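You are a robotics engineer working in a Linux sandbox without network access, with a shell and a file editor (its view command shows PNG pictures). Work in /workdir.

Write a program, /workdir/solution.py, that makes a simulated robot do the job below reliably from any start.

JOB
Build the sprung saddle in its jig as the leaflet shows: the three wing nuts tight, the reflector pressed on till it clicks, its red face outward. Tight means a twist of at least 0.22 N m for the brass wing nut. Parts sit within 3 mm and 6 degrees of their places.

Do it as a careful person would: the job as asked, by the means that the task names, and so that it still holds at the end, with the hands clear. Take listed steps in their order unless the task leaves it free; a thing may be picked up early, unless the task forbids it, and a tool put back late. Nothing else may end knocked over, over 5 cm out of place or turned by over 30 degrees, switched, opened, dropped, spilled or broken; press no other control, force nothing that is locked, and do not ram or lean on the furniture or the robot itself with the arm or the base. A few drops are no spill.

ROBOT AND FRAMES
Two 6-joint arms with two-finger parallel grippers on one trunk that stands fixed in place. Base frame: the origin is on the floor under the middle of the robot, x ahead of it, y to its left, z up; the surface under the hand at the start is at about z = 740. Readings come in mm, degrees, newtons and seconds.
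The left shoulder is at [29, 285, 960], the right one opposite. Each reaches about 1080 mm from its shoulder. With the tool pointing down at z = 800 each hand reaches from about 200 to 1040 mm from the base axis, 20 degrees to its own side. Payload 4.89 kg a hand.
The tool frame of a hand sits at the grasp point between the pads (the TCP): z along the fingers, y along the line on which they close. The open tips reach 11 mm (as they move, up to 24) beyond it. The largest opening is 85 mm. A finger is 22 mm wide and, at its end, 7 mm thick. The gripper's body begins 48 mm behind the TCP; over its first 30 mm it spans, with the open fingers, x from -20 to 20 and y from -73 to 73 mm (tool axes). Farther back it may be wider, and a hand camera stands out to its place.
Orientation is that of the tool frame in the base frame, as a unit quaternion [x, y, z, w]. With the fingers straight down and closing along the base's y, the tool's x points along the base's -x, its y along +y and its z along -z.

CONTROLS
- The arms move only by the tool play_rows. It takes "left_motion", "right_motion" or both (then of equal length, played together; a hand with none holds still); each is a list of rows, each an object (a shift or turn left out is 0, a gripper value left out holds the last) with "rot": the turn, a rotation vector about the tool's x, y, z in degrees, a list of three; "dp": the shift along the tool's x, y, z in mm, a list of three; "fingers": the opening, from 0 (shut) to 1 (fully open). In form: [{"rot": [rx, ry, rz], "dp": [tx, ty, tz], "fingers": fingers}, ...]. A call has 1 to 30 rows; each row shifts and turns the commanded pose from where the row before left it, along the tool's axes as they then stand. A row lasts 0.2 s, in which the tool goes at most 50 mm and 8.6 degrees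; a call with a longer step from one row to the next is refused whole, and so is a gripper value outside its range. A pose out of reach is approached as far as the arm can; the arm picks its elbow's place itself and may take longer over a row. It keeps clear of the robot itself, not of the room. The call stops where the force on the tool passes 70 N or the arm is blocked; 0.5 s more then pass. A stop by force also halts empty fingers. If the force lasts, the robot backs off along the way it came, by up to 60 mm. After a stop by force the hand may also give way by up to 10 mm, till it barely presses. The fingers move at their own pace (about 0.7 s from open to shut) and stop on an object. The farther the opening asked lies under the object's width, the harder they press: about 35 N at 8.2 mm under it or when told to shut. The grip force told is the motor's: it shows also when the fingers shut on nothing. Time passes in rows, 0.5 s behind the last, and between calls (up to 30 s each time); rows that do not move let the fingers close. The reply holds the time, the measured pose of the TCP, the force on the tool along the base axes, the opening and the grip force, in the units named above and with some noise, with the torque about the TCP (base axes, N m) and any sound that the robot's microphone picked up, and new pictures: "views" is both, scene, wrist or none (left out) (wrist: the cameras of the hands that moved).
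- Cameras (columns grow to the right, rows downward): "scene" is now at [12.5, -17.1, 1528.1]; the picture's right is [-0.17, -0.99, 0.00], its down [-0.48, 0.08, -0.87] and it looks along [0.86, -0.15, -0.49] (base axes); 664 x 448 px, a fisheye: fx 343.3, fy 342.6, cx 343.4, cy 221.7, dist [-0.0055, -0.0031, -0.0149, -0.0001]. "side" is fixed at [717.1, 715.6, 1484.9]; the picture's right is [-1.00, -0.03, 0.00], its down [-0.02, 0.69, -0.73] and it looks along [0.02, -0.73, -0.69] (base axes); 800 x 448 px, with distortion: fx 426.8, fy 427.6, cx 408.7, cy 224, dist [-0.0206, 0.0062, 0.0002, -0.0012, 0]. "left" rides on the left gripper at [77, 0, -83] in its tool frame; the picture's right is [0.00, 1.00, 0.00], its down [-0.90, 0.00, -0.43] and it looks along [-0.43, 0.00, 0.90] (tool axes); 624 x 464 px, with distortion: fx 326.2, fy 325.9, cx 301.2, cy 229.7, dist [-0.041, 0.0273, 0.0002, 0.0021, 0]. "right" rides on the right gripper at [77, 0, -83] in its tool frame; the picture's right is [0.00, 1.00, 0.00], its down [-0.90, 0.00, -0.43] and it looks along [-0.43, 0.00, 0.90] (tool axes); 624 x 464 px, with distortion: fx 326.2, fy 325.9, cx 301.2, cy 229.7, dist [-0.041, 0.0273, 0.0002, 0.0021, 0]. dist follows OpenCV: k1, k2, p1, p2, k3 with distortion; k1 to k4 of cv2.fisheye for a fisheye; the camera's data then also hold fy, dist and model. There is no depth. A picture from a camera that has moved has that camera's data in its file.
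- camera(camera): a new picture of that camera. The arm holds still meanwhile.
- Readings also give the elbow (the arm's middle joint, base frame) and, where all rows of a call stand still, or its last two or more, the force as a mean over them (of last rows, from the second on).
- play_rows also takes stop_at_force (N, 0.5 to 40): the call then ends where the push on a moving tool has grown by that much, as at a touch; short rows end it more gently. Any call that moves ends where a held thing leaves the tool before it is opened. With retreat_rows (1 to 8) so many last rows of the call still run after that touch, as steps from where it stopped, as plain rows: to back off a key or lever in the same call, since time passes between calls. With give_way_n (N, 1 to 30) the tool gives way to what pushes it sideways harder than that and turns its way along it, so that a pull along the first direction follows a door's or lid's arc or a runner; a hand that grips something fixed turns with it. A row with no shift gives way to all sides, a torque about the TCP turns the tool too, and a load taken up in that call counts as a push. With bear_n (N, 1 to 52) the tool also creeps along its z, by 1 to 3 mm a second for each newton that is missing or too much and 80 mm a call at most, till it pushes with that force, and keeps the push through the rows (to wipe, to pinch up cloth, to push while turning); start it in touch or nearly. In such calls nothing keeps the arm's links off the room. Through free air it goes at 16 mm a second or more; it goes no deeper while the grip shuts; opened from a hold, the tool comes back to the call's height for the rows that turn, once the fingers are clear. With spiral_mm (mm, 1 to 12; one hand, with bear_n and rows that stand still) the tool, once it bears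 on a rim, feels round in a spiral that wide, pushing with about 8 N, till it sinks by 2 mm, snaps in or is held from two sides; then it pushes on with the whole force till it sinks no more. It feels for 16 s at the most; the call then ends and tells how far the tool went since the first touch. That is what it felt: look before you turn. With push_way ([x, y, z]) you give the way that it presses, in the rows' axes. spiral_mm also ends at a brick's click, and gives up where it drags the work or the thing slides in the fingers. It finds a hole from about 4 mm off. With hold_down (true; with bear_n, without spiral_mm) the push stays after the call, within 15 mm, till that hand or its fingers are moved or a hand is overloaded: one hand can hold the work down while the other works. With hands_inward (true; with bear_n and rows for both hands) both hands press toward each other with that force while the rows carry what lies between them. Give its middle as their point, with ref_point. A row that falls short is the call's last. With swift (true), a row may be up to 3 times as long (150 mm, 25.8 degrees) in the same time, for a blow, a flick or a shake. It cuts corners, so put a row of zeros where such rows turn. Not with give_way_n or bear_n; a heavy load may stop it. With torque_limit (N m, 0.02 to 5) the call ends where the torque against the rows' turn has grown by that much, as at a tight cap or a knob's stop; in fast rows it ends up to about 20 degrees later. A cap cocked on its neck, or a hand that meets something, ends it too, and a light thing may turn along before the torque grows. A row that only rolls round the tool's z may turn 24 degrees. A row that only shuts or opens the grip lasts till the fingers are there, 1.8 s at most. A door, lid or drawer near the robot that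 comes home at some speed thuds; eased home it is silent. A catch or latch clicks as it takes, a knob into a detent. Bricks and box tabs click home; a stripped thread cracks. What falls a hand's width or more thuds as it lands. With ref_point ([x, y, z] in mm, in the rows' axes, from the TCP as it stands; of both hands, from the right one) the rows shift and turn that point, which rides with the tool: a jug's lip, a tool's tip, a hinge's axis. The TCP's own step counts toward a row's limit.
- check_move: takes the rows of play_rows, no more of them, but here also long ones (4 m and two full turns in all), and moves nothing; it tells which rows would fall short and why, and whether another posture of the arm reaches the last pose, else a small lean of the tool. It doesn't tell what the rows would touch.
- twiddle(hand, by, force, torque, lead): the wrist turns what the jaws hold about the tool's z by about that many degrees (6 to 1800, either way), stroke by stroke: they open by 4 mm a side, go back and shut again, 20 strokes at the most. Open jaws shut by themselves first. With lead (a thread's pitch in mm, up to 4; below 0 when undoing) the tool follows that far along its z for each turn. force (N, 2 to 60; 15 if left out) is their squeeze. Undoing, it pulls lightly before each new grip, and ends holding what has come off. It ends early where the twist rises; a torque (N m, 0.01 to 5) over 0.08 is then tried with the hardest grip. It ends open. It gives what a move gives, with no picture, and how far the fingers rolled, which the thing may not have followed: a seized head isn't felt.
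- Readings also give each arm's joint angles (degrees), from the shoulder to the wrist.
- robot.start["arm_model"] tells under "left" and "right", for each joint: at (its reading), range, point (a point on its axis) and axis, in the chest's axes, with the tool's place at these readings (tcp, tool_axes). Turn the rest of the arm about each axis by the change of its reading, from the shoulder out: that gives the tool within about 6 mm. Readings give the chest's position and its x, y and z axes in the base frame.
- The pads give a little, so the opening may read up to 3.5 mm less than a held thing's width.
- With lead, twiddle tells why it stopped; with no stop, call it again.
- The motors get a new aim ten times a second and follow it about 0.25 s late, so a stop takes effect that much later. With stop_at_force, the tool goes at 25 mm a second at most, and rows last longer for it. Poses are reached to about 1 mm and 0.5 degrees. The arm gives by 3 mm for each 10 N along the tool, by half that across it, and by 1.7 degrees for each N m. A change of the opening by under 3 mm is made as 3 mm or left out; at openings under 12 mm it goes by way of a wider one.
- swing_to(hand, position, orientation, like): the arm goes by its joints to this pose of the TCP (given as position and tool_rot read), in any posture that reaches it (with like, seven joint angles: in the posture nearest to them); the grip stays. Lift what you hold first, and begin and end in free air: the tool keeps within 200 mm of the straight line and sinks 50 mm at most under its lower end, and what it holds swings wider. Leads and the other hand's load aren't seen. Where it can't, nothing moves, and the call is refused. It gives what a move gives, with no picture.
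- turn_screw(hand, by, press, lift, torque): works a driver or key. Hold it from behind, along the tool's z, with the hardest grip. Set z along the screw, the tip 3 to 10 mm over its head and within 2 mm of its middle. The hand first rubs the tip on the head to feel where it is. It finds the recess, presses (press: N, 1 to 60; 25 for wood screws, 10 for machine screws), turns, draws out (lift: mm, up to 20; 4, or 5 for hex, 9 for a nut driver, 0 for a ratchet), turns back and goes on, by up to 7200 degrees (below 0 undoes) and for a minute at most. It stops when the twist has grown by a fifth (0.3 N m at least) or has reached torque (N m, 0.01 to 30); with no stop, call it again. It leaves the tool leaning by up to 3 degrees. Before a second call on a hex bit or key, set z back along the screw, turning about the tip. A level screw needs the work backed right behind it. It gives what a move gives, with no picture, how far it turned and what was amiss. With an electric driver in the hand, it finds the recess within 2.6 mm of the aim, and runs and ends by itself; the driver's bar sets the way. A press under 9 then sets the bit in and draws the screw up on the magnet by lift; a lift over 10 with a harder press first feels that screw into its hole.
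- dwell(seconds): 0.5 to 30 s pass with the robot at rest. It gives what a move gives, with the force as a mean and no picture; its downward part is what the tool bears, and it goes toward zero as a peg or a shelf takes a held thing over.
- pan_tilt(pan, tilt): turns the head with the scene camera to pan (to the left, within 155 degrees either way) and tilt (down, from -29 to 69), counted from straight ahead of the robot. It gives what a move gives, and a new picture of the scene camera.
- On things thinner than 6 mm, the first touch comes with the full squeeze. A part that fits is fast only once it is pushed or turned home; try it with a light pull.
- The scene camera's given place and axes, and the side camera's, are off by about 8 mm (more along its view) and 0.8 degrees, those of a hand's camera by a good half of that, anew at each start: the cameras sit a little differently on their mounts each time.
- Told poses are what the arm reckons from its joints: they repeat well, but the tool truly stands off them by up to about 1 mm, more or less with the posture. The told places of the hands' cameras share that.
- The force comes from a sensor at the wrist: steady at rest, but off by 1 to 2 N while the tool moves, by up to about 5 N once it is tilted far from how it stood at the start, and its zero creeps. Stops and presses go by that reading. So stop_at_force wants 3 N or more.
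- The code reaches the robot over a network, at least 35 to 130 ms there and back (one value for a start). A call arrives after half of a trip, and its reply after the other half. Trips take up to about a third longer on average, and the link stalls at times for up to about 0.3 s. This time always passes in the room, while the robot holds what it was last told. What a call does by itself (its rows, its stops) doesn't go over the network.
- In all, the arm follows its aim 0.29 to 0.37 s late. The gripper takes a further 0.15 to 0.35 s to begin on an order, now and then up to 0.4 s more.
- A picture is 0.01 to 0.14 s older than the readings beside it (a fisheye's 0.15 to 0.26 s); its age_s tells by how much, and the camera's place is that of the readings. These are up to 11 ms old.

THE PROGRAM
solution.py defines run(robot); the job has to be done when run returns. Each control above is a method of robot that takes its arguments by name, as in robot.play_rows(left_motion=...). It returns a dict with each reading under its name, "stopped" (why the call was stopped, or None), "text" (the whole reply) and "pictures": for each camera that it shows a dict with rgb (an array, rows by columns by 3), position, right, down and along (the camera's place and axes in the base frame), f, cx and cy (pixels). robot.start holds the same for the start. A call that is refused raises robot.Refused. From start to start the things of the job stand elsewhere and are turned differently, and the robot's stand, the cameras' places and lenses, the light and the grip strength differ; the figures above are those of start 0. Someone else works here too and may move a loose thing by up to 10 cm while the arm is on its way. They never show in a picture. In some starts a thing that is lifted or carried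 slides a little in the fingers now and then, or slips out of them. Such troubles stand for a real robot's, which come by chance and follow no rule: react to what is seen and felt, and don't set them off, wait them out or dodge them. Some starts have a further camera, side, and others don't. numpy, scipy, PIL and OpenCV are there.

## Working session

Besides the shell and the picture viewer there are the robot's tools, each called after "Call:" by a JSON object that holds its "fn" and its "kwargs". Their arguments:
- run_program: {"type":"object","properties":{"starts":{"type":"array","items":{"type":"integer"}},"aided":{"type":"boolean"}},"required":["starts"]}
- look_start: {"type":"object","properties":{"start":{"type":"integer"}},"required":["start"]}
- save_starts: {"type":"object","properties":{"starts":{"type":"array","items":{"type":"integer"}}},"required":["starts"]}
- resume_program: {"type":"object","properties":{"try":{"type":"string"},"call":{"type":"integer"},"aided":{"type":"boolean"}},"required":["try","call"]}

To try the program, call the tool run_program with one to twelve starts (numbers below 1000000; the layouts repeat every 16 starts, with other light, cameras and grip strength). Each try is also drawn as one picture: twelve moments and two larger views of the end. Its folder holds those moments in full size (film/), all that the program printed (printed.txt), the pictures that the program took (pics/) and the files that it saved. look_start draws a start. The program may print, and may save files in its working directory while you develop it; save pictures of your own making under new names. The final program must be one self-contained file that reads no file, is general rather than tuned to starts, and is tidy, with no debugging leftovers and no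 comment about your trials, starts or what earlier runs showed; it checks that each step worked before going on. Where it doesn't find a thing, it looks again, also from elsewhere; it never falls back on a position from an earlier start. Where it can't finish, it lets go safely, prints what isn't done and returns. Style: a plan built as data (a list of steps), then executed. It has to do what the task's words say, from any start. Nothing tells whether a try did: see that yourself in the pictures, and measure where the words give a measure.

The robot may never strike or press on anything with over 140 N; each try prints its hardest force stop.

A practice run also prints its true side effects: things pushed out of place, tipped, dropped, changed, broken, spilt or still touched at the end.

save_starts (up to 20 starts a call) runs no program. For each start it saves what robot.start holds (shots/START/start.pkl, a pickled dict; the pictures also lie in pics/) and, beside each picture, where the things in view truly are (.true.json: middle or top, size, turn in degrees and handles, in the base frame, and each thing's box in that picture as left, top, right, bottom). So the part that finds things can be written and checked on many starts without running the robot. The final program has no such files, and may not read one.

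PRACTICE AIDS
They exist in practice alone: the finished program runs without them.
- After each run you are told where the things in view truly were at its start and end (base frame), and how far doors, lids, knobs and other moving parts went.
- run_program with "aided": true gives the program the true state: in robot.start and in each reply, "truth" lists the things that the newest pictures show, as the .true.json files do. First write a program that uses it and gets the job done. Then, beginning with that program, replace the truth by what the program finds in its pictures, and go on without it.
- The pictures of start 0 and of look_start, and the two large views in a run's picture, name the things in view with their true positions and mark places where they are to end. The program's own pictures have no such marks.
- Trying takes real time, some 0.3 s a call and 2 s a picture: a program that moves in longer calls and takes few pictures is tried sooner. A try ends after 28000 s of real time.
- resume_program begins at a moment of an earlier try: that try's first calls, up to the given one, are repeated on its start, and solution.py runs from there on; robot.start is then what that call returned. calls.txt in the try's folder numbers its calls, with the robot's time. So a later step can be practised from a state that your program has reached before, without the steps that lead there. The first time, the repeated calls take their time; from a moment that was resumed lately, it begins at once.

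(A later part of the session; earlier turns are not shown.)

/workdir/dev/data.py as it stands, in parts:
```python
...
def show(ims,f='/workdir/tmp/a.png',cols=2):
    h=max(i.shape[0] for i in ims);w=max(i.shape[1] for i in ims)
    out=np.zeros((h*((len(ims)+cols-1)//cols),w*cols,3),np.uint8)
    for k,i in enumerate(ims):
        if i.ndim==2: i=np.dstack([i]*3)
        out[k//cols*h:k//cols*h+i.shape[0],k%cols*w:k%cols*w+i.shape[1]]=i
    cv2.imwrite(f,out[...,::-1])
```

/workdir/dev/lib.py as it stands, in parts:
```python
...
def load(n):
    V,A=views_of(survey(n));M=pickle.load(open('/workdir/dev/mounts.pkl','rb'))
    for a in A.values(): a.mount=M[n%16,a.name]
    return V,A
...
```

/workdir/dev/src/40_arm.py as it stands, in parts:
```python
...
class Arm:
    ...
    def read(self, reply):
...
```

```bash
cd /workdir && cat dev/src/30_views.py dev/src/40_arm.py
```

```text
# ---------------------------------------------------------------- pictures, and fitting solids to their edges

def sample(image, pixels):
    """The image at an array of (column, row)."""
    flat = pixels.reshape(-1, 2).astype(np.float32)
    grid = np.resize(flat, (len(flat) // 1024 + 1, 1024, 2))
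    values = cv2.remap(image, grid, None, cv2.INTER_LINEAR)
    return values.reshape(-1, *image.shape[2:])[:len(flat)].reshape(pixels.shape[:-1] + image.shape[2:])


class View:
    """A picture from a hand's camera, with the pose and the opening that the hand had."""

    def __init__(self, arm, picture):
        self.arm, self.hand, self.width, self.rgb = arm, arm.pose, arm.width, picture["rgb"]
        self.focal, self.centre = np.array([picture["f"], picture["fy"]]), np.array([picture["cx"], picture["cy"]])
        self.dist, self.size = picture["dist"], np.array(self.rgb.shape[1::-1])
        smooth = cv2.GaussianBlur(self.rgb.astype(np.float32), (0, 0), 0.6)
        self.slopes = [cv2.Scharr(smooth, cv2.CV_32F, *way) / 32 for way in ((1, 0), (0, 1))]

    @property
    def eye(self):
        return carry(self.hand, self.arm.mount[:3, 3])

    def project(self, points):
        q = (points - self.eye) @ (self.hand @ self.arm.mount)[:3, :3]
        x, y = (np.clip(q[..., i] / np.maximum(q[..., 2], 1), -2, 2) for i in (0, 1))
        k1, k2, p1, p2 = self.dist[:4]
        r = x * x + y * y
        f = 1 + k1 * r + k2 * r * r + 2 * (p1 * y + p2 * x)
        return np.stack([x * f + p2 * r, y * f + p1 * r], -1) * self.focal + self.centre

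    def shows(self, points):
        """Which of the points lie in the picture and clear of the fingers."""
        pixels = self.project(points)
        seen = np.all((pixels > 3) & (pixels < self.size - 4), 1)
        for finger in finger_poses(self.width):
            back = inverse(self.hand @ finger)
            seen[seen] = ~FINGER.hides(carry(back, points[seen]), carry(back, self.eye))
        return seen

    def contour(self, solid, pose, most=400, cover=()):
        """The solid's edges that this view has to show: their points, their ways, and which are outline."""
        eye, edges = carry(inverse(pose), self.eye), solid.edges
        a, b = (np.sum((eye - edges[:, 0]) * edges[:, i], 1) > 0 for i in (2, 3))
        keep = np.flatnonzero((a != b) | (a & b & solid.sharp))
        keep = keep[thin(len(keep), most)]
        keep = keep[~solid.hides(edges[keep, 0], eye)]
        keep = keep[self.shows(carry(pose, edges[keep, 0]))]
        for other, place in cover:
            keep = keep[~other.hides(carry(inverse(place) @ pose, edges[keep, 0]), carry(inverse(place), self.eye))]
        return carry(pose, edges[keep, 0]), edges[keep, 1] @ pose[:3, :3].T, (a != b)[keep]

    def linearise(self, points, ways):
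        """For edge points: their pixels, how these move with the points, and the way across the edge."""
        pixels = self.project(points)
        moves = (self.project(points[:, None] + 0.1 * np.eye(3)) - pixels[:, None]) / 0.1
        return pixels, moves, unit(np.einsum("ni,nij->nj", ways, moves))[:, ::-1] * [1, -1]

    def match(self, points, ways, reach):
        """For edge points: how far off the picture's edge lies, how that changes with the point, and its weight."""
        pixels, moves, across = self.linearise(points, ways)
        steps = np.arange(-reach - 0.5, reach + 0.6, 0.5)
        gx, gy = (sample(slope, pixels[:, None] + across[:, None] * steps[:, None]) for slope in self.slopes)
        rise, skew = (np.linalg.norm(gx * d[:, None, :1] + gy * d[:, None, 1:], axis=2)
                      for d in (across, across[:, ::-1] * [1, -1]))
        rise = cv2.GaussianBlur(rise, (3, 1), 0, borderType=cv2.BORDER_REPLICATE)
        inner = rise[:, 1:-1]
        peaks = (inner >= rise[:, :-2]) & (inner > rise[:, 2:]) & (inner > 1.7 * skew[:, 1:-1]) & (inner > 1.5)
        best = (np.sqrt(inner) * peaks * np.exp(-1.5 * (steps[1:-1] / reach) ** 2)).argmax(1) + 1
        a, b, c = (rise[np.arange(len(points)), best + i] for i in (-1, 0, 1))
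        offsets = steps[best] + np.clip(0.25 * (a - c) / np.minimum(a - 2 * b + c, -1e-6), -0.5, 0.5)
        return offsets, np.einsum("nij,nj->ni", moves, across), peaks.any(1) * b * b / (b * b + 16)

    @cached_property
    def edge_maps(self):
        """For eight directions, how clearly an edge runs across each of them near each pixel."""
        gx, gy = self.slopes
        rises = [np.linalg.norm(gx * np.float32(np.cos(a)) + gy * np.float32(np.sin(a)), axis=2)
                 for a in np.arange(8) * np.pi / 8]
        clear = [np.maximum(rises[k] - 1.5 * rises[k - 4], 0) ** 2 for k in range(8)]
        return np.array([cv2.GaussianBlur(c / (c + 0.1 * rise ** 2 + 25), (0, 0), 1.0) for c, rise in zip(clear, rises)])

    def echo(self, points, ways, offsets):
        """For each offset of the edge points, how many of them come to lie on edges of the picture."""
        pixels, moves, across = self.linearise(points, ways)
        u, v = (np.clip(offsets @ moves[..., i].T + pixels[:, i] + 0.5, 0, self.size[i] - 1).astype(int) for i in (0, 1))
        return self.edge_maps[np.rint(np.arctan2(across[:, 1], across[:, 0]) * 8 / np.pi).astype(int) % 8, v, u].sum(1)


def adjust(sights, slack, reaches, cover=()):
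    """Finds the numbers that lay the solids' edges on those of the pictures.

    sights: (view, solid, its pose as a function of the numbers). slack: how large each number may be.
    reaches: how far edges are sought in each round, in pixels. Also returns the share of edges borne out."""
    stiff, x, share = np.diag(1 / np.square(slack)), np.zeros(len(slack)), 0.0
    for reach in reaches:
        rows = []
        for view, solid, place in sights:
            pose = place(x)
            points, ways, outline = view.contour(solid, pose, 400 + 4 * int(solid.radius), cover)
            if len(points):
                offsets, pull, weights = view.match(points, ways, reach)
                own = carry(inverse(pose), points)
                slopes = [np.sum((carry(place(x + step), own) - points) * pull, 1) / 0.01
                          for step in 0.01 * np.eye(len(x))]
                rows.append(np.c_[offsets, weights, 0.4 + 0.6 * outline, np.transpose(slopes)])
        if sum(map(len, rows)) < 20:
            return x, 0.0
        rows, step = np.concatenate(rows), np.zeros(len(x))
        (offsets, weights, counts), slopes = rows[:, :3].T, rows[:, 3:]
        for _ in range(6):
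            w = weights * counts / (1 + ((offsets - slopes @ step) / (reach / 3)) ** 2) / reach
            step = np.linalg.solve(slopes.T @ (slopes * w[:, None]) + stiff, slopes.T @ (offsets * w) - stiff @ x)
        x = x + step
        share = np.average(weights * np.exp(-(offsets - slopes @ step) ** 2), weights=counts)
    return x, share


def fit(solid, pose, views, slack, reaches=(4, 3, 2, 1.5), cover=()):
    """A solid's pose, bettered from the views, and the share of its edges that they bear out."""
    def place(x):
        return nudge(x, carry(pose, solid.middle)) @ pose
    x, share = adjust([(view, solid, place) for view in views], slack, reaches, cover)
    return place(x), share


def pad_sights(views):
    return [(view, Solid(*map(pad, finger_poses(view.width)), cell=1.0), lambda x, hand=view.hand: hand @ nudge(x[:6]))
            for view in views]


def find_mount(arm, views):
    """Where a hand's camera truly sits, from the finger pads that it sees at several openings."""
    sights, offsets = pad_sights(views), lattice(*[np.arange(-16, 17)] * 3)
    votes = sum(view.echo(*view.contour(pads, view.hand, 100)[:2], offsets @ view.hand[:3, :3].T)
                for view, pads, _ in sights)
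    arm.mount = shift(*-offsets[votes.argmax()]) @ arm.mount
    x, share = adjust(sights, (3, 3, 3, 0.5, 0.5, 0.5), (5, 4, 3, 2, 1.5, 1.5))
    arm.mount = inverse(nudge(x)) @ arm.mount
    return share


# ---------------------------------------------------------------- arms

DOWN, WIDEST = turn(Y, 180), 85.0


def hand_pose(position, yaw=0.0, lean=0.0):
    """Fingers down with the camera on the robot's side, leaned away from the robot and then turned by yaw."""
    return shift(*position) @ turn(Z, yaw) @ turn(Y, -lean) @ DOWN


def hand_yaw(pose):
    return heading((align(pose[:3, 2], -Z) @ pose)[:3, 0] * -1)


def wrap(degrees, period=360.0):
    return (degrees + period / 2) % period - period / 2


class Trouble(Exception):
    """A step did not work."""


class Arm:
    def __init__(self, robot, name):
        self.robot, self.name, self.side = robot, name, 1 if name == "left" else -1
        start = robot.start
        joints = np.array(start["arm_model"][name]["point"])
        self.base = np.array(start["chest position"]) + joints[0]
        self.mount = NOMINAL_MOUNT
        self.read(start)
        self.aim = self.pose

    def read(self, reply):
        self.reply = reply
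        self.pose = shift(*reply[self.name + "_position"])
        self.pose[:3, :3] = Rotation.from_quat(reply[self.name + "_tool_rot"]).as_matrix()
        if self.name in reply.get("pictures", {}):
            axes = np.transpose([reply["pictures"][self.name][key] for key in ("right", "down", "along")])
            self.pose[:3, :3] = Rotation.from_matrix(axes @ NOMINAL_MOUNT[:3, :3].T).as_matrix()
        self.width = reply[self.name + "_width"]
        self.force = np.array(reply[self.name + "_wrist_force"])
        return reply

    def posture(self, pose):
        """For a tool pose: how far the arm is stretched (817 mm at most), and the last joint's angle."""
        along = pose[:3, 2]
        wrist = pose[:3, 3] - 242 * along - self.base
        bearing = heading(wrist) + self.side * np.degrees(np.arcsin(133 / max(134, np.hypot(*wrist[:2]))))
        across = turn(Z, bearing)[:3, 1]
        link = unit(np.cross(along, across))
        stretch = np.linalg.norm(wrist + self.side * 133 * across - 100 * link)
        return stretch, heading([-pose[:3, 0] @ link, pose[:3, 1] @ link])

    def reaches(self, pose):
        stretch, roll = self.posture(pose)
        return 330 < stretch < 810 and abs(roll) < 168

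    def between(self, start, goal, shares):
        """Poses on the straight way from start to goal, rolling the way that the last joint can."""
        tilt = rotvec(align(start[:3, 2], goal[:3, 2]))
        roll = rotvec(inverse(turn(tilt) @ start) @ goal)[2]
        roll += 360 * round((self.posture(goal)[1] - self.posture(start)[1] - roll) / 360)
        poses = [turn(tilt, s) @ start @ turn(Z, roll * s) for s in shares]
        for pose, s in zip(poses, shares):
            pose[:3, 3] = start[:3, 3] + s * (goal[:3, 3] - start[:3, 3])
        return poses

    def rows(self, goals, pace=48.0):
        rows, at = [], self.aim
        for goal in goals:
            eighths = self.between(at, goal, np.linspace(0, 1, 9))
            swing = 8 * rotvec(inverse(eighths[0]) @ eighths[1])
            count = int(max(np.linalg.norm(goal[:3, 3] - at[:3, 3]) / pace, np.linalg.norm(swing) / 8.3)) + 1
            for pose in self.between(at, goal, np.arange(1, count + 1) / count):
                step, at = inverse(at) @ pose, pose
                rows.append({"dp": step[:3, 3].tolist(), "rot": rotvec(step).tolist()})
        return rows

    def play(self, rows, **options):
        """Plays rows and keeps track of the commanded pose, from which the next rows will count."""
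        reply = self.read(self.robot.play_rows(**{self.name + "_motion": rows}, **options))
        for row in rows:
            self.aim = self.aim @ nudge([*row.get("dp", (0, 0, 0)), *row.get("rot", (0, 0, 0))])
        if reply["stopped"] or "views" in options or "bear_n" in options:
            self.aim = self.pose
        return reply

    def go(self, *goals, opening=None, look=False, pace=48.0, **options):
        """Moves through the poses; with look, comes to rest and returns the camera's view."""
        rows = self.rows(goals, pace) + [{"dp": [0, 0, 0]}] * (2 if look else 0 if goals else 1)
        if opening is not None:
            rows[0] = {**rows[0], "fingers": min(1.0, opening / WIDEST)}
        while len(rows) > 30:
            self.play(rows[:25], **options)
            rows = rows[25:]
        reply = self.play(rows, **options, **({"views": "wrist"} if look else {}))
        if goals and not reply["stopped"] and np.linalg.norm((self.pose - goals[-1])[:3, 3]) > 8:
            raise Trouble(f"the {self.name} hand did not get where it was sent")
        return View(self, reply["pictures"][self.name]) if look else reply
```

```bash
cd /workdir && cat dev/lib.py dev/data.py dev/exbase.py
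```

```text
import sys,glob,time;sys.path.insert(0,'/workdir/dev')
from data import *
for _f in sorted(glob.glob('/workdir/dev/src/*.py')): exec(compile(open(_f).read(),_f,'exec'))
class FA:
    def __init__(s,name): s.name=name;s.mount=NOMINAL_MOUNT;s.side=1 if name=='left' else -1
def camrot(p):
    C=np.c_[p['right'],p['down'],p['along']];U,_,V=np.linalg.svd(C);return U@V@NOMINAL_MOUNT[:3,:3].T
def views_of(L,arms=None):
    arms=arms or {n:FA(n) for n in('left','right')};out=[]
    for l in L:
        a=arms[l['arm']];a.pose=l['pose'].copy();a.width=l['width'];a.pose[:3,:3]=camrot(l['pic']);out.append(View(a,l['pic']))
    return out,arms
def overlay(v,items,box=None,g=0.7,size=300,pts=None):
    im=(255*(v.rgb/255)**g).astype(np.uint8)
    U=np.concatenate([v.project(v.contour(S,T,1000)[0]) for S,T in items]+([v.project(pts)] if pts is not None else []))
    if box is None:
        if not len(U): return np.zeros((size,size,3),np.uint8)
        c=(U.min(0)+U.max(0))/2;h=(U.max(0)-U.min(0)).max()/2+10;s=size/(2*h);wh=(size,size)
    elif box=='all': c=np.array([312,312]);h=312;s=1;wh=(624,464)
    else: c=np.array(box[:2]);h=box[2];s=size/(2*h);wh=(size,size)
    A=np.array([[s,0,-s*(c[0]-h)],[0,s,-s*(c[1]-h)]],float)
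    im=cv2.warpAffine(im,A,wh,flags=cv2.INTER_CUBIC)
    for u in U@A[:,:2].T+A[:,2]: cv2.circle(im,(int(u[0]*16),int(u[1]*16)),10,(0,255,0),-1,cv2.LINE_AA,4)
    return im
def mount6(m):
    return np.r_[m[:3,3]-NOMINAL_MOUNT[:3,3],rotvec(m@inverse(NOMINAL_MOUNT))]
def rect(v,o,u,w,ur,vr,s=4,g=0.7,grid=10):
    o,u,w=map(np.array,(o,u,w))
    U,W=np.meshgrid(np.arange(ur[0]*s,ur[1]*s)/s,np.arange(vr[1]*s,vr[0]*s,-1)/s)
    uv=v.project(o+U[...,None]*u+W[...,None]*w).astype(np.float32)
    im=cv2.remap(v.rgb,uv,None,cv2.INTER_CUBIC);im=(255*(im/255)**g).astype(np.uint8);ov=im.copy()
    if not grid: return im
    xs=range(int(np.ceil(ur[0]/grid))*grid,ur[1],grid);ys=range(int(np.ceil(vr[0]/grid))*grid,vr[1],grid)
    for a in xs: cv2.line(ov,(int((a-ur[0])*s),0),(int((a-ur[0])*s),im.shape[0]),(0,255,255),1)
    for a in ys: cv2.line(ov,(0,int((vr[1]-a)*s)),(im.shape[1],int((vr[1]-a)*s)),(0,255,255),1)
    im=cv2.addWeighted(im,0.75,ov,0.25,0)
    for a in xs: cv2.putText(im,str(a),(int((a-ur[0])*s),10),0,0.35,(0,0,255))
    for a in ys: cv2.putText(im,str(a),(0,int((vr[1]-a)*s)),0,0.35,(0,0,255))
    return im
KIND={'rubber spring seat':'seat','coil spring':'spring','spring cup':'cup','cream rubber buffer':'buffer','brass nose spacer':'spacer','black saddle frame':'frame','seat post':'post','red post collar':'collar','brass wing nut':'nut'}
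def load(n):
    V,A=views_of(survey(n));M=pickle.load(open('/workdir/dev/mounts.pkl','rb'))
    for a in A.values(): a.mount=M[n%16,a.name]
    return V,A
def tpose(t):
    S=SOLIDS[KIND[t['name']]];return shift(*t['centre'])@turn(Z,t['yaw'])@shift(*-S.middle)
def logviews(f,tags=None):
    out=[]
    for l in pickle.load(open(f,'rb')):
        if tags and l['tag'] not in tags: continue
        v=views_of([l])[0][0];v.arm.mount=l['mount'];v.l=l;out.append(v)
    return out
def fitdims(make,x0,groups,free=None,Rs=(5,3,2,1.5,1.5),prior=0.05,slack=(3,3,.3,.3,.3,3)):
    """groups: [views,pose]; make(**x)->Solid"""
    from scipy.spatial import cKDTree
    x=dict(x0);free=free or list(x0)
    for R in Rs:
        S=make(**x);E=S.edges;D=[];key=lambda E:np.c_[E[:,0],E[:,1]*3,E[:,2]*3,E[:,3]*3];tree=cKDTree(E[:,0])
        for k in free:
            E2=make(**{**x,k:x[k]+0.02}).edges;d=(E2[cKDTree(key(E2)).query(key(E))[1],0]-E[:,0])/0.02;d[np.linalg.norm(d,axis=1)>4]=0;D.append(d)
        A=[];B=[];W=[];G=len(groups)
        for gi,g in enumerate(groups):
            T=g[1]
            for v in g[0]:
                P,Wy,o=v.contour(S,T,3000)
                if not len(P): continue
                i=tree.query(carry(inverse(T),P))[1];off,pull,w=v.match(P,Wy,R);J=np.zeros((len(P),6*G));J[:,6*gi:6*gi+6]=np.c_[pull,np.radians(np.cross(P-T[:3,3],pull))]
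                A.append(np.c_[np.array([np.sum((d[i]@T[:3,:3].T)*pull,1) for d in D]).T,J]);B.append(off);W.append(w*(.4+.6*o))
        A,B,W=map(np.concatenate,(A,B,W));dx=np.zeros(A.shape[1]);pr=np.diag(np.r_[[prior]*len(free),np.tile(1/np.square(slack),G)])
        for _ in range(6):
            w=W/(1+((B-A@dx)/(R/3))**2);dx=np.linalg.solve(A.T@(A*w[:,None])+pr,A.T@(B*w))
        for k,d in zip(free,dx): x[k]+=d
        for gi,g in enumerate(groups): g[1]=nudge(dx[len(free)+6*gi:][:6],g[1][:3,3])@g[1]
    print({k:round(float(v),2) for k,v in x.items()},'med',np.median(np.abs(B[W>0.3])).round(2),(W>0.3).mean().round(2))
    return x
import pickle,json,glob,numpy as np,cv2
np.set_printoptions(precision=2,suppress=True,linewidth=170)
def survey(n):
    n=n or 16
    return pickle.load(open(f'/workdir/runs/{"006" if n<5 else "007"}_start{n}/log.pkl','rb'))
def truth(n):
    return json.load(open(glob.glob(f'/workdir/shots/{n%16}/pics/*left*.true.json')[0]))['things']
def show(ims,f='/workdir/tmp/a.png',cols=2):
    h=max(i.shape[0] for i in ims);w=max(i.shape[1] for i in ims)
    out=np.zeros((h*((len(ims)+cols-1)//cols),w*cols,3),np.uint8)
    for k,i in enumerate(ims):
        if i.ndim==2: i=np.dstack([i]*3)
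        out[k//cols*h:k//cols*h+i.shape[0],k%cols*w:k%cols*w+i.shape[1]]=i
    cv2.imwrite(f,out[...,::-1])


import pickle
np.set_printoptions(precision=2,suppress=True,linewidth=170)
LOG=[]
KIND={'rubber spring seat':'seat','coil spring':'spring','spring cup':'cup','cream rubber buffer':'buffer','brass nose spacer':'spacer','black saddle frame':'frame','seat post':'post','red post collar':'collar','brass wing nut':'nut'}
def lg(tag,v,**k):
    LOG.append(dict(tag=tag,arm=v.arm.name,pic=v.arm.reply['pictures'][v.arm.name],pose=v.hand,width=v.width,mount=v.arm.mount,**k));return v
def err(a,g): return np.r_[(a.pose-g)[:3,3],rotvec(a.pose@inverse(g))]
def say(a,tag,g=None):
    r=a.reply;print(' ',tag,'t',r['time_s'],'p',a.pose[:3,3],'F',a.force,'M',r[a.name+'_ft_torque'],'w',a.width,r[a.name+'_grip_force'],'stop',(r['stopped'] or '')[:20],'' if g is None else err(a,g))
def calibrate(a,shell):
    vs=[]
    for (x,y,z,yaw),w in [((-90,90,170,0),85),((20,60,170,0),30),((-20,20,170,60),55),((-20,-20,170,-60),85)]:
        vs.append(lg('cal',a.go(hand_pose(shell[:3,3]+[x,y*a.side,z],yaw),opening=w,look=True)))
    sh=find_mount(a,vs);F,s=fit(SHELL,shell,vs,(5,5,5,.2,.2,2),(6,4,3,2))
    def place(x,v): return v.hand@nudge(x[:6])@inverse(v.hand)@nudge(x[6:],F[:3,3])@F
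    x,s2=adjust(pad_sights(vs)+[(v,SHELL,lambda x,v=v:place(x,v)) for v in vs],(2,2,2,.4,.4,.4,3,3,3,.05,.05,1),(3,2,1.5,1.5))
    a.mount=inverse(nudge(x[:6]))@a.mount;a.shell=nudge(x[6:],F[:3,3])@F
    print(a.name,'cal',sh,s,x[:6],a.shell[:3,3],rotvec(a.shell))
def park(a): a.go(shift(0,0,60)@a.pose,hand_pose((560,450*a.side,960)))
def pick(a,kind,pose,yaw,tip,width,lean=0,grip=0):
    S=SOLIDS[kind]
    def grasp(pose): return hand_pose(pose[:3,3]+[0,0,tip+(2 if lean else 0)],yaw,lean)@shift(5 if lean else 0,0,-tip_reach(width))
    g=grasp(pose);hi=grasp(pose);hi[2,3]=max(890,g[2,3]+60);up=a.pose.copy();up[2,3]=max(up[2,3],hi[2,3])
    v=lg('pre',a.go(up,hi,shift(0,0,60)@g,opening=width+24,look=True),kind=kind,guess=pose)
    p2,s=fit(S,pose,[v],(4,4,.5,.3,.3,5));print(kind,'seen',(p2-pose)[:3,3],round(s,2));pose=p2;g=grasp(pose)
    a.go(g);say(a,'at',g);a.go(opening=grip);say(a,'shut',g);assert a.width>10
    held=inverse(a.pose)@pose;hi=a.pose.copy();hi[2,3]=749+125+tip+tip_reach(width)+(pose[2,3]-749 if pose[2,3]>750 else 0);a.go(hi);return held
def inhand(kind,held,vs,cover=()):
    S=SOLIDS[kind];pl=lambda x:nudge(x,carry(held,S.middle))@held
    x,s=adjust([(v,S,lambda x,v=v:v.hand@pl(x)) for v in vs],(2,1,.6,.5,2,2),(7,5,3,2,1.5,1.5),cover);print('  inhand',x,round(s,2));return pl(x)
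def put(a,kind,held,stud,z,depth,placed,yaw=0,top=STUD_TOP,width=20):
    S=SOLIDS[kind];xy=STUDS.get(stud,(0,0))
    def hand(h):
        T=a.shell@shift(*xy,h)
        if kind!='frame': T=T@turn(Z,yaw-hand_yaw(T@inverse(held)))
        return T@inverse(held)
    back=hand(top+25);back=back@shift(-25,0,0);up=a.pose.copy();up[2,3]=max(up[2,3],back[2,3]);mid=back.copy();mid[2,3]=up[2,3]
    v=lg('hold',a.go(up,mid,back,look=True),kind=kind,held=held,shell=a.shell,stud=stud)
    held=inhand(kind,held,[v]);cover=[(S,v.hand@held)]+[(SOLIDS[k],a.shell@T) for k,T in placed]
    F,s=fit(SHELL,a.shell,[v],(2,2,.4,.05,.05,.5),cover=cover);print('  shell',carry(F,np.r_[xy,top])-carry(a.shell,np.r_[xy,top]),round(s,2));a.shell=F
    g=hand(top+4);a.go(g);say(a,'above',g)
    g=hand(top-depth);r=a.go(g,pace=3,stop_at_force=4);say(a,'down',g)
    if r['stopped']:
        pass
        if kind not in('nut','reflector') and a.pose[2,3]-g[2,3]>depth-3:
            r=a.play([{'dp':[0,0,0]}]*3,bear_n=6,spiral_mm=3);say(a,'spiral',g);print(r['stopped'])
            g[:2,3]=a.pose[:2,3];r=a.go(g,pace=3,stop_at_force=4);say(a,'down2',g)
    if kind in('nut','reflector'): return held
    r=a.go(opening=a.width+10);say(a,'open')
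    if 'hud' in r['text'] or 'ound' in r['text']: print(r['text'][:300])
    v=lg('after',a.go(shift(0,0,45)@a.pose,opening=a.width+10,look=True),kind=kind,shell=a.shell,stud=stud)
    T=a.shell@shift(*xy,z);F,s=fit(S,T,[v],(.5,.5,3,.3,.3,1),cover=[(SHELL,a.shell)]);print('  seated',(F-T)[:3,3],round(s,2));placed.append((kind,shift(*xy,z)))
def run(robot):
    try: main(robot)
    finally: pickle.dump(LOG,open('log.pkl','wb'))

ST={'right': [[[-0.00202, -0.90052, -0.43481, 73.78527], [1.0, -0.00172, -0.0011, -2.55719], [0.00025, -0.43481, 0.90052, -88.31287], [0.0, 0.0, 0.0, 1.0]], [[0.0031, -0.99999, 0.00404, 830.16256], [1.0, 0.00309, -0.00016, -46.90483], [0.00016, 0.00404, 0.99999, 749.53703], [0.0, 0.0, 0.0, 1.0]]], 'left': [[[-0.00326, -0.90523, -0.42491, 71.20494], [0.99999, -0.00291, -0.00147, 0.9015], [9e-05, -0.42491, 0.90523, -76.53492], [0.0, 0.0, 0.0, 1.0]], [[0.00264, -0.99999, 0.00146, 830.98134], [0.99999, 0.00264, -0.00215, -46.56601], [0.00214, 0.00147, 1.0, 748.83268], [0.0, 0.0, 0.0, 1.0]]]}
def setup(robot):
    L,R=Arm(robot,'left'),Arm(robot,'right')
    for a in (L,R): a.mount,a.shell=map(np.array,ST[a.name])
    return L,R
def at(kind,x,y,z,yaw=0): return shift(x,y,z)@turn(Z,yaw)@shift(*-SOLIDS[kind].middle)
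```

```bash
cd /workdir && cat dev/ex5.py dev/ex6.py; cat > /tmp/t.py <<'E'
exec(open('/workdir/dev/lib.py').read())
V,A=load(5)
show([v.rgb for v in V[:12]],cols=3)
E
python3 /tmp/t.py; python3 -c "
import json,glob
for n in range(16):
    t=json.load(open(glob.glob(f'/workdir/shots/{n}/pics/*left*.true.json')[0]))['things']
    print(n,[(x['name'].split()[-1],[round(c) for c in x['centre']]) for x in t])
"
```

```text
def main(robot):
    L,R=setup(robot);a=L;placed=[('frame',shift(0,0,67)),('buffer',shift(*STUDS['nose'],70))]
    v=lg('x',a.go(hand_pose((830,-20,930)),look=True));a.shell,s=fit(SHELL,a.shell,[v],(3,3,.4,.05,.05,2),(6,4,3,2,1.5),cover=[(SOLIDS['frame'],a.shell@shift(0,0,67))]);print(a.shell[:3,3],rotvec(a.shell),s)
    put(L,'post',pick(L,'post',at('post',735,305,801),0,80,22,25),None,70,30,placed,top=101,yaw=-30)
    held=pick(L,'collar',at('collar',625,162,747),0,2,34,35)
    put(L,'collar',held,None,101,70,placed,top=175,yaw=-30)
    T=np.array([[0.0112, -0.9999, -0.0011, 794.7441], [0.9999, 0.0112, 0.0013, 251.8407], [-0.0012, -0.0012, 1.0, 748.8763], [0.0, 0.0, 0.0, 1.0]]);a.go(hand_pose((780,100,1000)),hand_pose((800,250,900)))
    for d,yaw in (((20,0,70),0),((0,30,70),90),((0,-30,70),-90)): lg('refl',a.go(hand_pose(T[:3,3]+d,yaw),opening=60,look=True),guess=T)
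    held=pick(L,'reflector',T,heading(T[:3,0])-90,12,16);a.go(hand_pose((700,200,880)))
    v=lg('hold',a.go(look=True),kind='reflector',held=held);held=inhand('reflector',held,[v]);print(held)
    g=hand_pose((620,0,900));a.go(g);g[2,3]-=(g@held)[2,3]-740;a.go(shift(0,0,8)@g);a.go(shift(0,0,-2)@g,pace=3,stop_at_force=3);a.go(opening=40);T=a.pose@held;park(a)
    a=R;held=pick(a,'reflector',T,heading(T[:3,0])-90,12,16)
    F=a.shell@shift(0,0,67);g=F@shift(TAB_X,0,TAB_TOP+25)@inverse(held);a.go(hand_pose((700,-200,920)))
    v=lg('hold',a.go(shift(-25,0,0)@g,look=True),kind='reflector',held=held);held=inhand('reflector',held,[v])
    F,s=fit(SOLIDS['frame'],F,[v],(3,3,.5,.1,.1,2),(8,6,4,3,2,1.5),cover=[(SOLIDS['reflector'],v.hand@held)]);print('frame',F[:3,3],rotvec(F),s)
    a.go(F@shift(TAB_X,0,TAB_TOP+3)@inverse(held))
    for i in range(26):
        r=a.play([{'dp':[0,0,1]}]+[{'dp':[0,0,0]}]*2);print(i,(inverse(F)@a.pose@held)[:3,3],a.force,r['stopped'],[k for k in r if 'sound' in k],r['text'][:r['text'].find('time_s')])
        if a.force[2]>35: break
    lg('t',a.go(look=True));a.play([{'dp':[0,0,-1]}]*5);say(a,'pull');a.play([{'dp':[0,0,-1]}]*2);say(a,'pull');a.play([{'dp':[0,0,1]}]*2)
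    a.go(opening=40);lg('t',a.go(shift(0,0,40)@a.pose,look=True));lg('t',a.go(hand_pose((830,-170,880),70,20),look=True))

def main(robot):
    L,R=setup(robot);a=R
    for i in range(12):
        r=a.play([{'dp':[0,0,1]}]*2+[{'dp':[0,0,0]}]*2);print(i,a.pose[:3,3],a.force,r['stopped'],{k:r[k] for k in r if k[:4] not in('left','righ','ches','head','trut','pict','text','time','stop')})
        if a.force[2]>38: break
    a.play([{'dp':[0,0,-1]}]*22);say(a,'up');a.play([{'dp':[0,0,-1]}]*3);say(a,'pull');a.play([{'dp':[0,0,-1]}]*3);say(a,'pull');a.play([{'dp':[0,0,-1]}]*3);say(a,'pull')
    a.go(opening=40);lg('t',a.go(shift(0,0,40)@a.pose,look=True))
0 [('seat', [684, -394, 755]), ('spring', [961, 39, 773]), ('cup', [900, -181, 755]), ('seat', [715, -268, 755]), ('spring', [905, -445, 756]), ('cup', [884, -330, 755]), ('buffer', [713, 183, 754]), ('buffer', [587, 199, 745]), ('buffer', [766, 204, 754]), ('buffer', [779, 263, 754]), ('spacer', [791, 398, 776]), ('frame', [977, 299, 766]), ('post', [735, 355, 801]), ('collar', [601, 276, 747]), ('nut', [681, -209, 760]), ('nut', [795, -278, 760])]
1 [('seat', [670, -383, 753]), ('spring', [949, -19, 773]), ('cup', [820, -240, 755]), ('seat', [754, -508, 746]), ('spring', [881, -284, 773]), ('cup', [806, -319, 755]), ('buffer', [806, 240, 754]), ('buffer', [748, 359, 750]), ('buffer', [759, 197, 754]), ('buffer', [804, 190, 754]), ('spacer', [777, 281, 776]), ('frame', [902, 229, 766]), ('post', [735, 305, 801]), ('collar', [691, 324, 756]), ('nut', [604, -262, 751]), ('nut', [842, -398, 760])]
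2 [('seat', [578, -284, 746]), ('spring', [855, -243, 773]), ('cup', [954, -31, 755]), ('seat', [773, -493, 746]), ('spring', [792, -430, 773]), ('cup', [806, -312, 755]), ('buffer', [710, 136, 754]), ('buffer', [629, 303, 745]), ('buffer', [760, 161, 754]), ('buffer', [780, 204, 754]), ('spacer', [802, 346, 776]), ('frame', [902, 229, 766]), ('post', [735, 305, 801]), ('collar', [625, 162, 747]), ('nut', [718, -389, 760]), ('nut', [884, -404, 760])]
3 [('seat', [747, -263, 755]), ('spring', [955, -188, 773]), ('cup', [814, -172, 755]), ('seat', [571, -303, 746]), ('spring', [977, -299, 773]), ('cup', [856, -397, 755]), ('buffer', [774, 280, 754]), ('buffer', [681, 280, 754]), ('buffer', [691, 179, 754]), ('buffer', [788, 243, 754]), ('spacer', [788, 172, 776]), ('frame', [902, 279, 766]), ('post', [735, 355, 801]), ('collar', [626, 408, 747]), ('nut', [667, -194, 751]), ('nut', [801, -371, 760])]
4 [('seat', [599, -238, 746]), ('spring', [948, -198, 773]), ('cup', [820, -190, 755]), ('seat', [735, -197, 755]), ('spring', [836, -392, 773]), ('cup', [788, -336, 755]), ('buffer', [723, 166, 754]), ('buffer', [686, 385, 754]), ('buffer', [788, 185, 754]), ('buffer', [814, 272, 754]), ('spacer', [800, 355, 776]), ('frame', [962, 291, 766]), ('post', [735, 355, 801]), ('collar', [664, 218, 751]), ('nut', [744, -322, 760]), ('nut', [967, -298, 760])]
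5 [('seat', [714, -348, 751]), ('spring', [955, -190, 773]), ('cup', [1003, -120, 755]), ('seat', [801, -312, 755]), ('spring', [922, -263, 773]), ('cup', [870, -265, 755]), ('buffer', [780, 185, 754]), ('buffer', [759, 239, 754]), ('buffer', [852, 198, 754]), ('buffer', [838, 243, 754]), ('spacer', [837, 334, 776]), ('frame', [952, 279, 766]), ('post', [785, 355, 801]), ('collar', [580, 258, 747]), ('nut', [778, -421, 749]), ('nut', [968, -339, 760])]
6 [('seat', [725, -390, 755]), ('spring', [880, -182, 773]), ('cup', [820, -190, 755]), ('seat', [739, -217, 755]), ('spring', [941, -253, 773]), ('cup', [911, -306, 755]), ('buffer', [685, 175, 754]), ('buffer', [572, 417, 745]), ('buffer', [794, 217, 754]), ('buffer', [804, 397, 754]), ('spacer', [819, 340, 776]), ('frame', [902, 279, 766]), ('post', [735, 355, 801]), ('collar', [675, 367, 754]), ('nut', [632, -233, 751]), ('nut', [825, -379, 760])]
7 [('seat', [585, -255, 746]), ('spring', [944, -206, 773]), ('cup', [878, -196, 755]), ('seat', [697, -196, 755]), ('spring', [963, -325, 773]), ('cup', [841, -383, 755]), ('buffer', [744, 183, 754]), ('buffer', [739, 313, 754]), ('buffer', [788, 185, 754]), ('buffer', [810, 396, 754]), ('spacer', [800, 355, 776]), ('frame', [902, 279, 766]), ('post', [735, 355, 801]), ('collar', [568, 283, 747]), ('nut', [777, -197, 760]), ('nut', [959, -270, 760])]
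8 [('seat', [573, -301, 746]), ('spring', [905, -190, 773]), ('cup', [826, -172, 755]), ('seat', [643, -252, 746]), ('spring', [962, -349, 773]), ('cup', [842, -245, 755]), ('buffer', [726, 155, 754]), ('buffer', [673, 312, 750]), ('buffer', [885, 397, 754]), ('buffer', [823, 358, 754]), ('spacer', [825, 237, 776]), ('frame', [998, 302, 765]), ('post', [735, 355, 801]), ('collar', [694, 445, 747]), ('nut', [753, -272, 760]), ('nut', [920, -268, 760])]
9 [('seat', [731, -413, 752]), ('spring', [886, -166, 773]), ('cup', [831, -218, 755]), ('seat', [692, -270, 755]), ('spring', [804, -445, 757]), ('cup', [871, -326, 755]), ('buffer', [726, 169, 754]), ('buffer', [514, 225, 745]), ('buffer', [788, 185, 754]), ('buffer', [784, 234, 754]), ('spacer', [788, 347, 776]), ('frame', [902, 279, 766]), ('post', [735, 355, 801]), ('collar', [601, 203, 747]), ('nut', [756, -191, 760]), ('nut', [970, -412, 754])]
10 [('seat', [760, -111, 755]), ('spring', [950, -75, 773]), ('cup', [820, -90, 755]), ('seat', [673, -145, 753]), ('spring', [845, -348, 756]), ('cup', [985, -170, 753]), ('buffer', [756, 286, 754]), ('buffer', [717, 390, 754]), ('buffer', [804, 309, 754]), ('buffer', [763, 378, 754]), ('spacer', [780, 423, 776]), ('frame', [902, 379, 766]), ('post', [735, 455, 801]), ('collar', [668, 547, 747]), ('nut', [756, -364, 751]), ('nut', [788, -231, 760])]
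11 [('seat', [790, -290, 755]), ('spring', [1007, -226, 773]), ('cup', [883, -287, 755]), ('seat', [719, -453, 752]), ('spring', [1010, -484, 773]), ('cup', [909, -369, 755]), ('buffer', [780, 85, 754]), ('buffer', [754, 187, 754]), ('buffer', [838, 85, 754]), ('buffer', [723, 91, 751]), ('spacer', [861, 278, 776]), ('frame', [952, 179, 766]), ('post', [785, 255, 801]), ('collar', [686, 337, 747]), ('nut', [659, -330, 751]), ('nut', [841, -477, 760])]
12 [('seat', [755, -362, 746]), ('spring', [877, -100, 773]), ('cup', [947, -75, 755]), ('seat', [652, -133, 746]), ('spring', [948, -162, 773]), ('cup', [871, -262, 755]), ('buffer', [708, 290, 754]), ('buffer', [555, 343, 745]), ('buffer', [787, 324, 754]), ('buffer', [694, 246, 754]), ('spacer', [780, 457, 776]), ('frame', [900, 432, 766]), ('post', [735, 455, 801]), ('collar', [698, 400, 756]), ('nut', [694, -276, 760]), ('nut', [797, -218, 760])]
13 [('seat', [756, -387, 755]), ('spring', [872, -222, 773]), ('cup', [809, -253, 755]), ('seat', [690, -264, 755]), ('spring', [931, -316, 773]), ('cup', [820, -315, 755]), ('buffer', [990, 235, 750]), ('buffer', [692, 194, 754]), ('buffer', [786, 149, 754]), ('buffer', [811, 359, 750]), ('spacer', [797, 265, 776]), ('frame', [902, 229, 766]), ('post', [735, 305, 801]), ('collar', [685, 277, 756]), ('nut', [603, -335, 751]), ('nut', [948, -449, 760])]
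14 [('seat', [642, -352, 746]), ('spring', [932, -71, 773]), ('cup', [871, -75, 755]), ('seat', [748, -205, 755]), ('spring', [876, -183, 773]), ('cup', [982, -348, 746]), ('buffer', [703, 263, 754]), ('buffer', [747, 499, 754]), ('buffer', [788, 285, 754]), ('buffer', [776, 361, 754]), ('spacer', [800, 455, 776]), ('frame', [902, 379, 766]), ('post', [735, 455, 801]), ('collar', [589, 344, 747]), ('nut', [664, -138, 749]), ('nut', [816, -291, 760])]
15 [('seat', [723, -370, 746]), ('spring', [945, -70, 773]), ('cup', [830, -74, 755]), ('seat', [611, -85, 746]), ('spring', [874, -296, 773]), ('cup', [875, -161, 755]), ('buffer', [730, 285, 754]), ('buffer', [597, 312, 745]), ('buffer', [774, 299, 754]), ('buffer', [791, 509, 750]), ('spacer', [775, 434, 776]), ('frame', [959, 434, 766]), ('post', [735, 455, 801]), ('collar', [601, 370, 747]), ('nut', [708, -207, 760]), ('nut', [968, -192, 760])]
```

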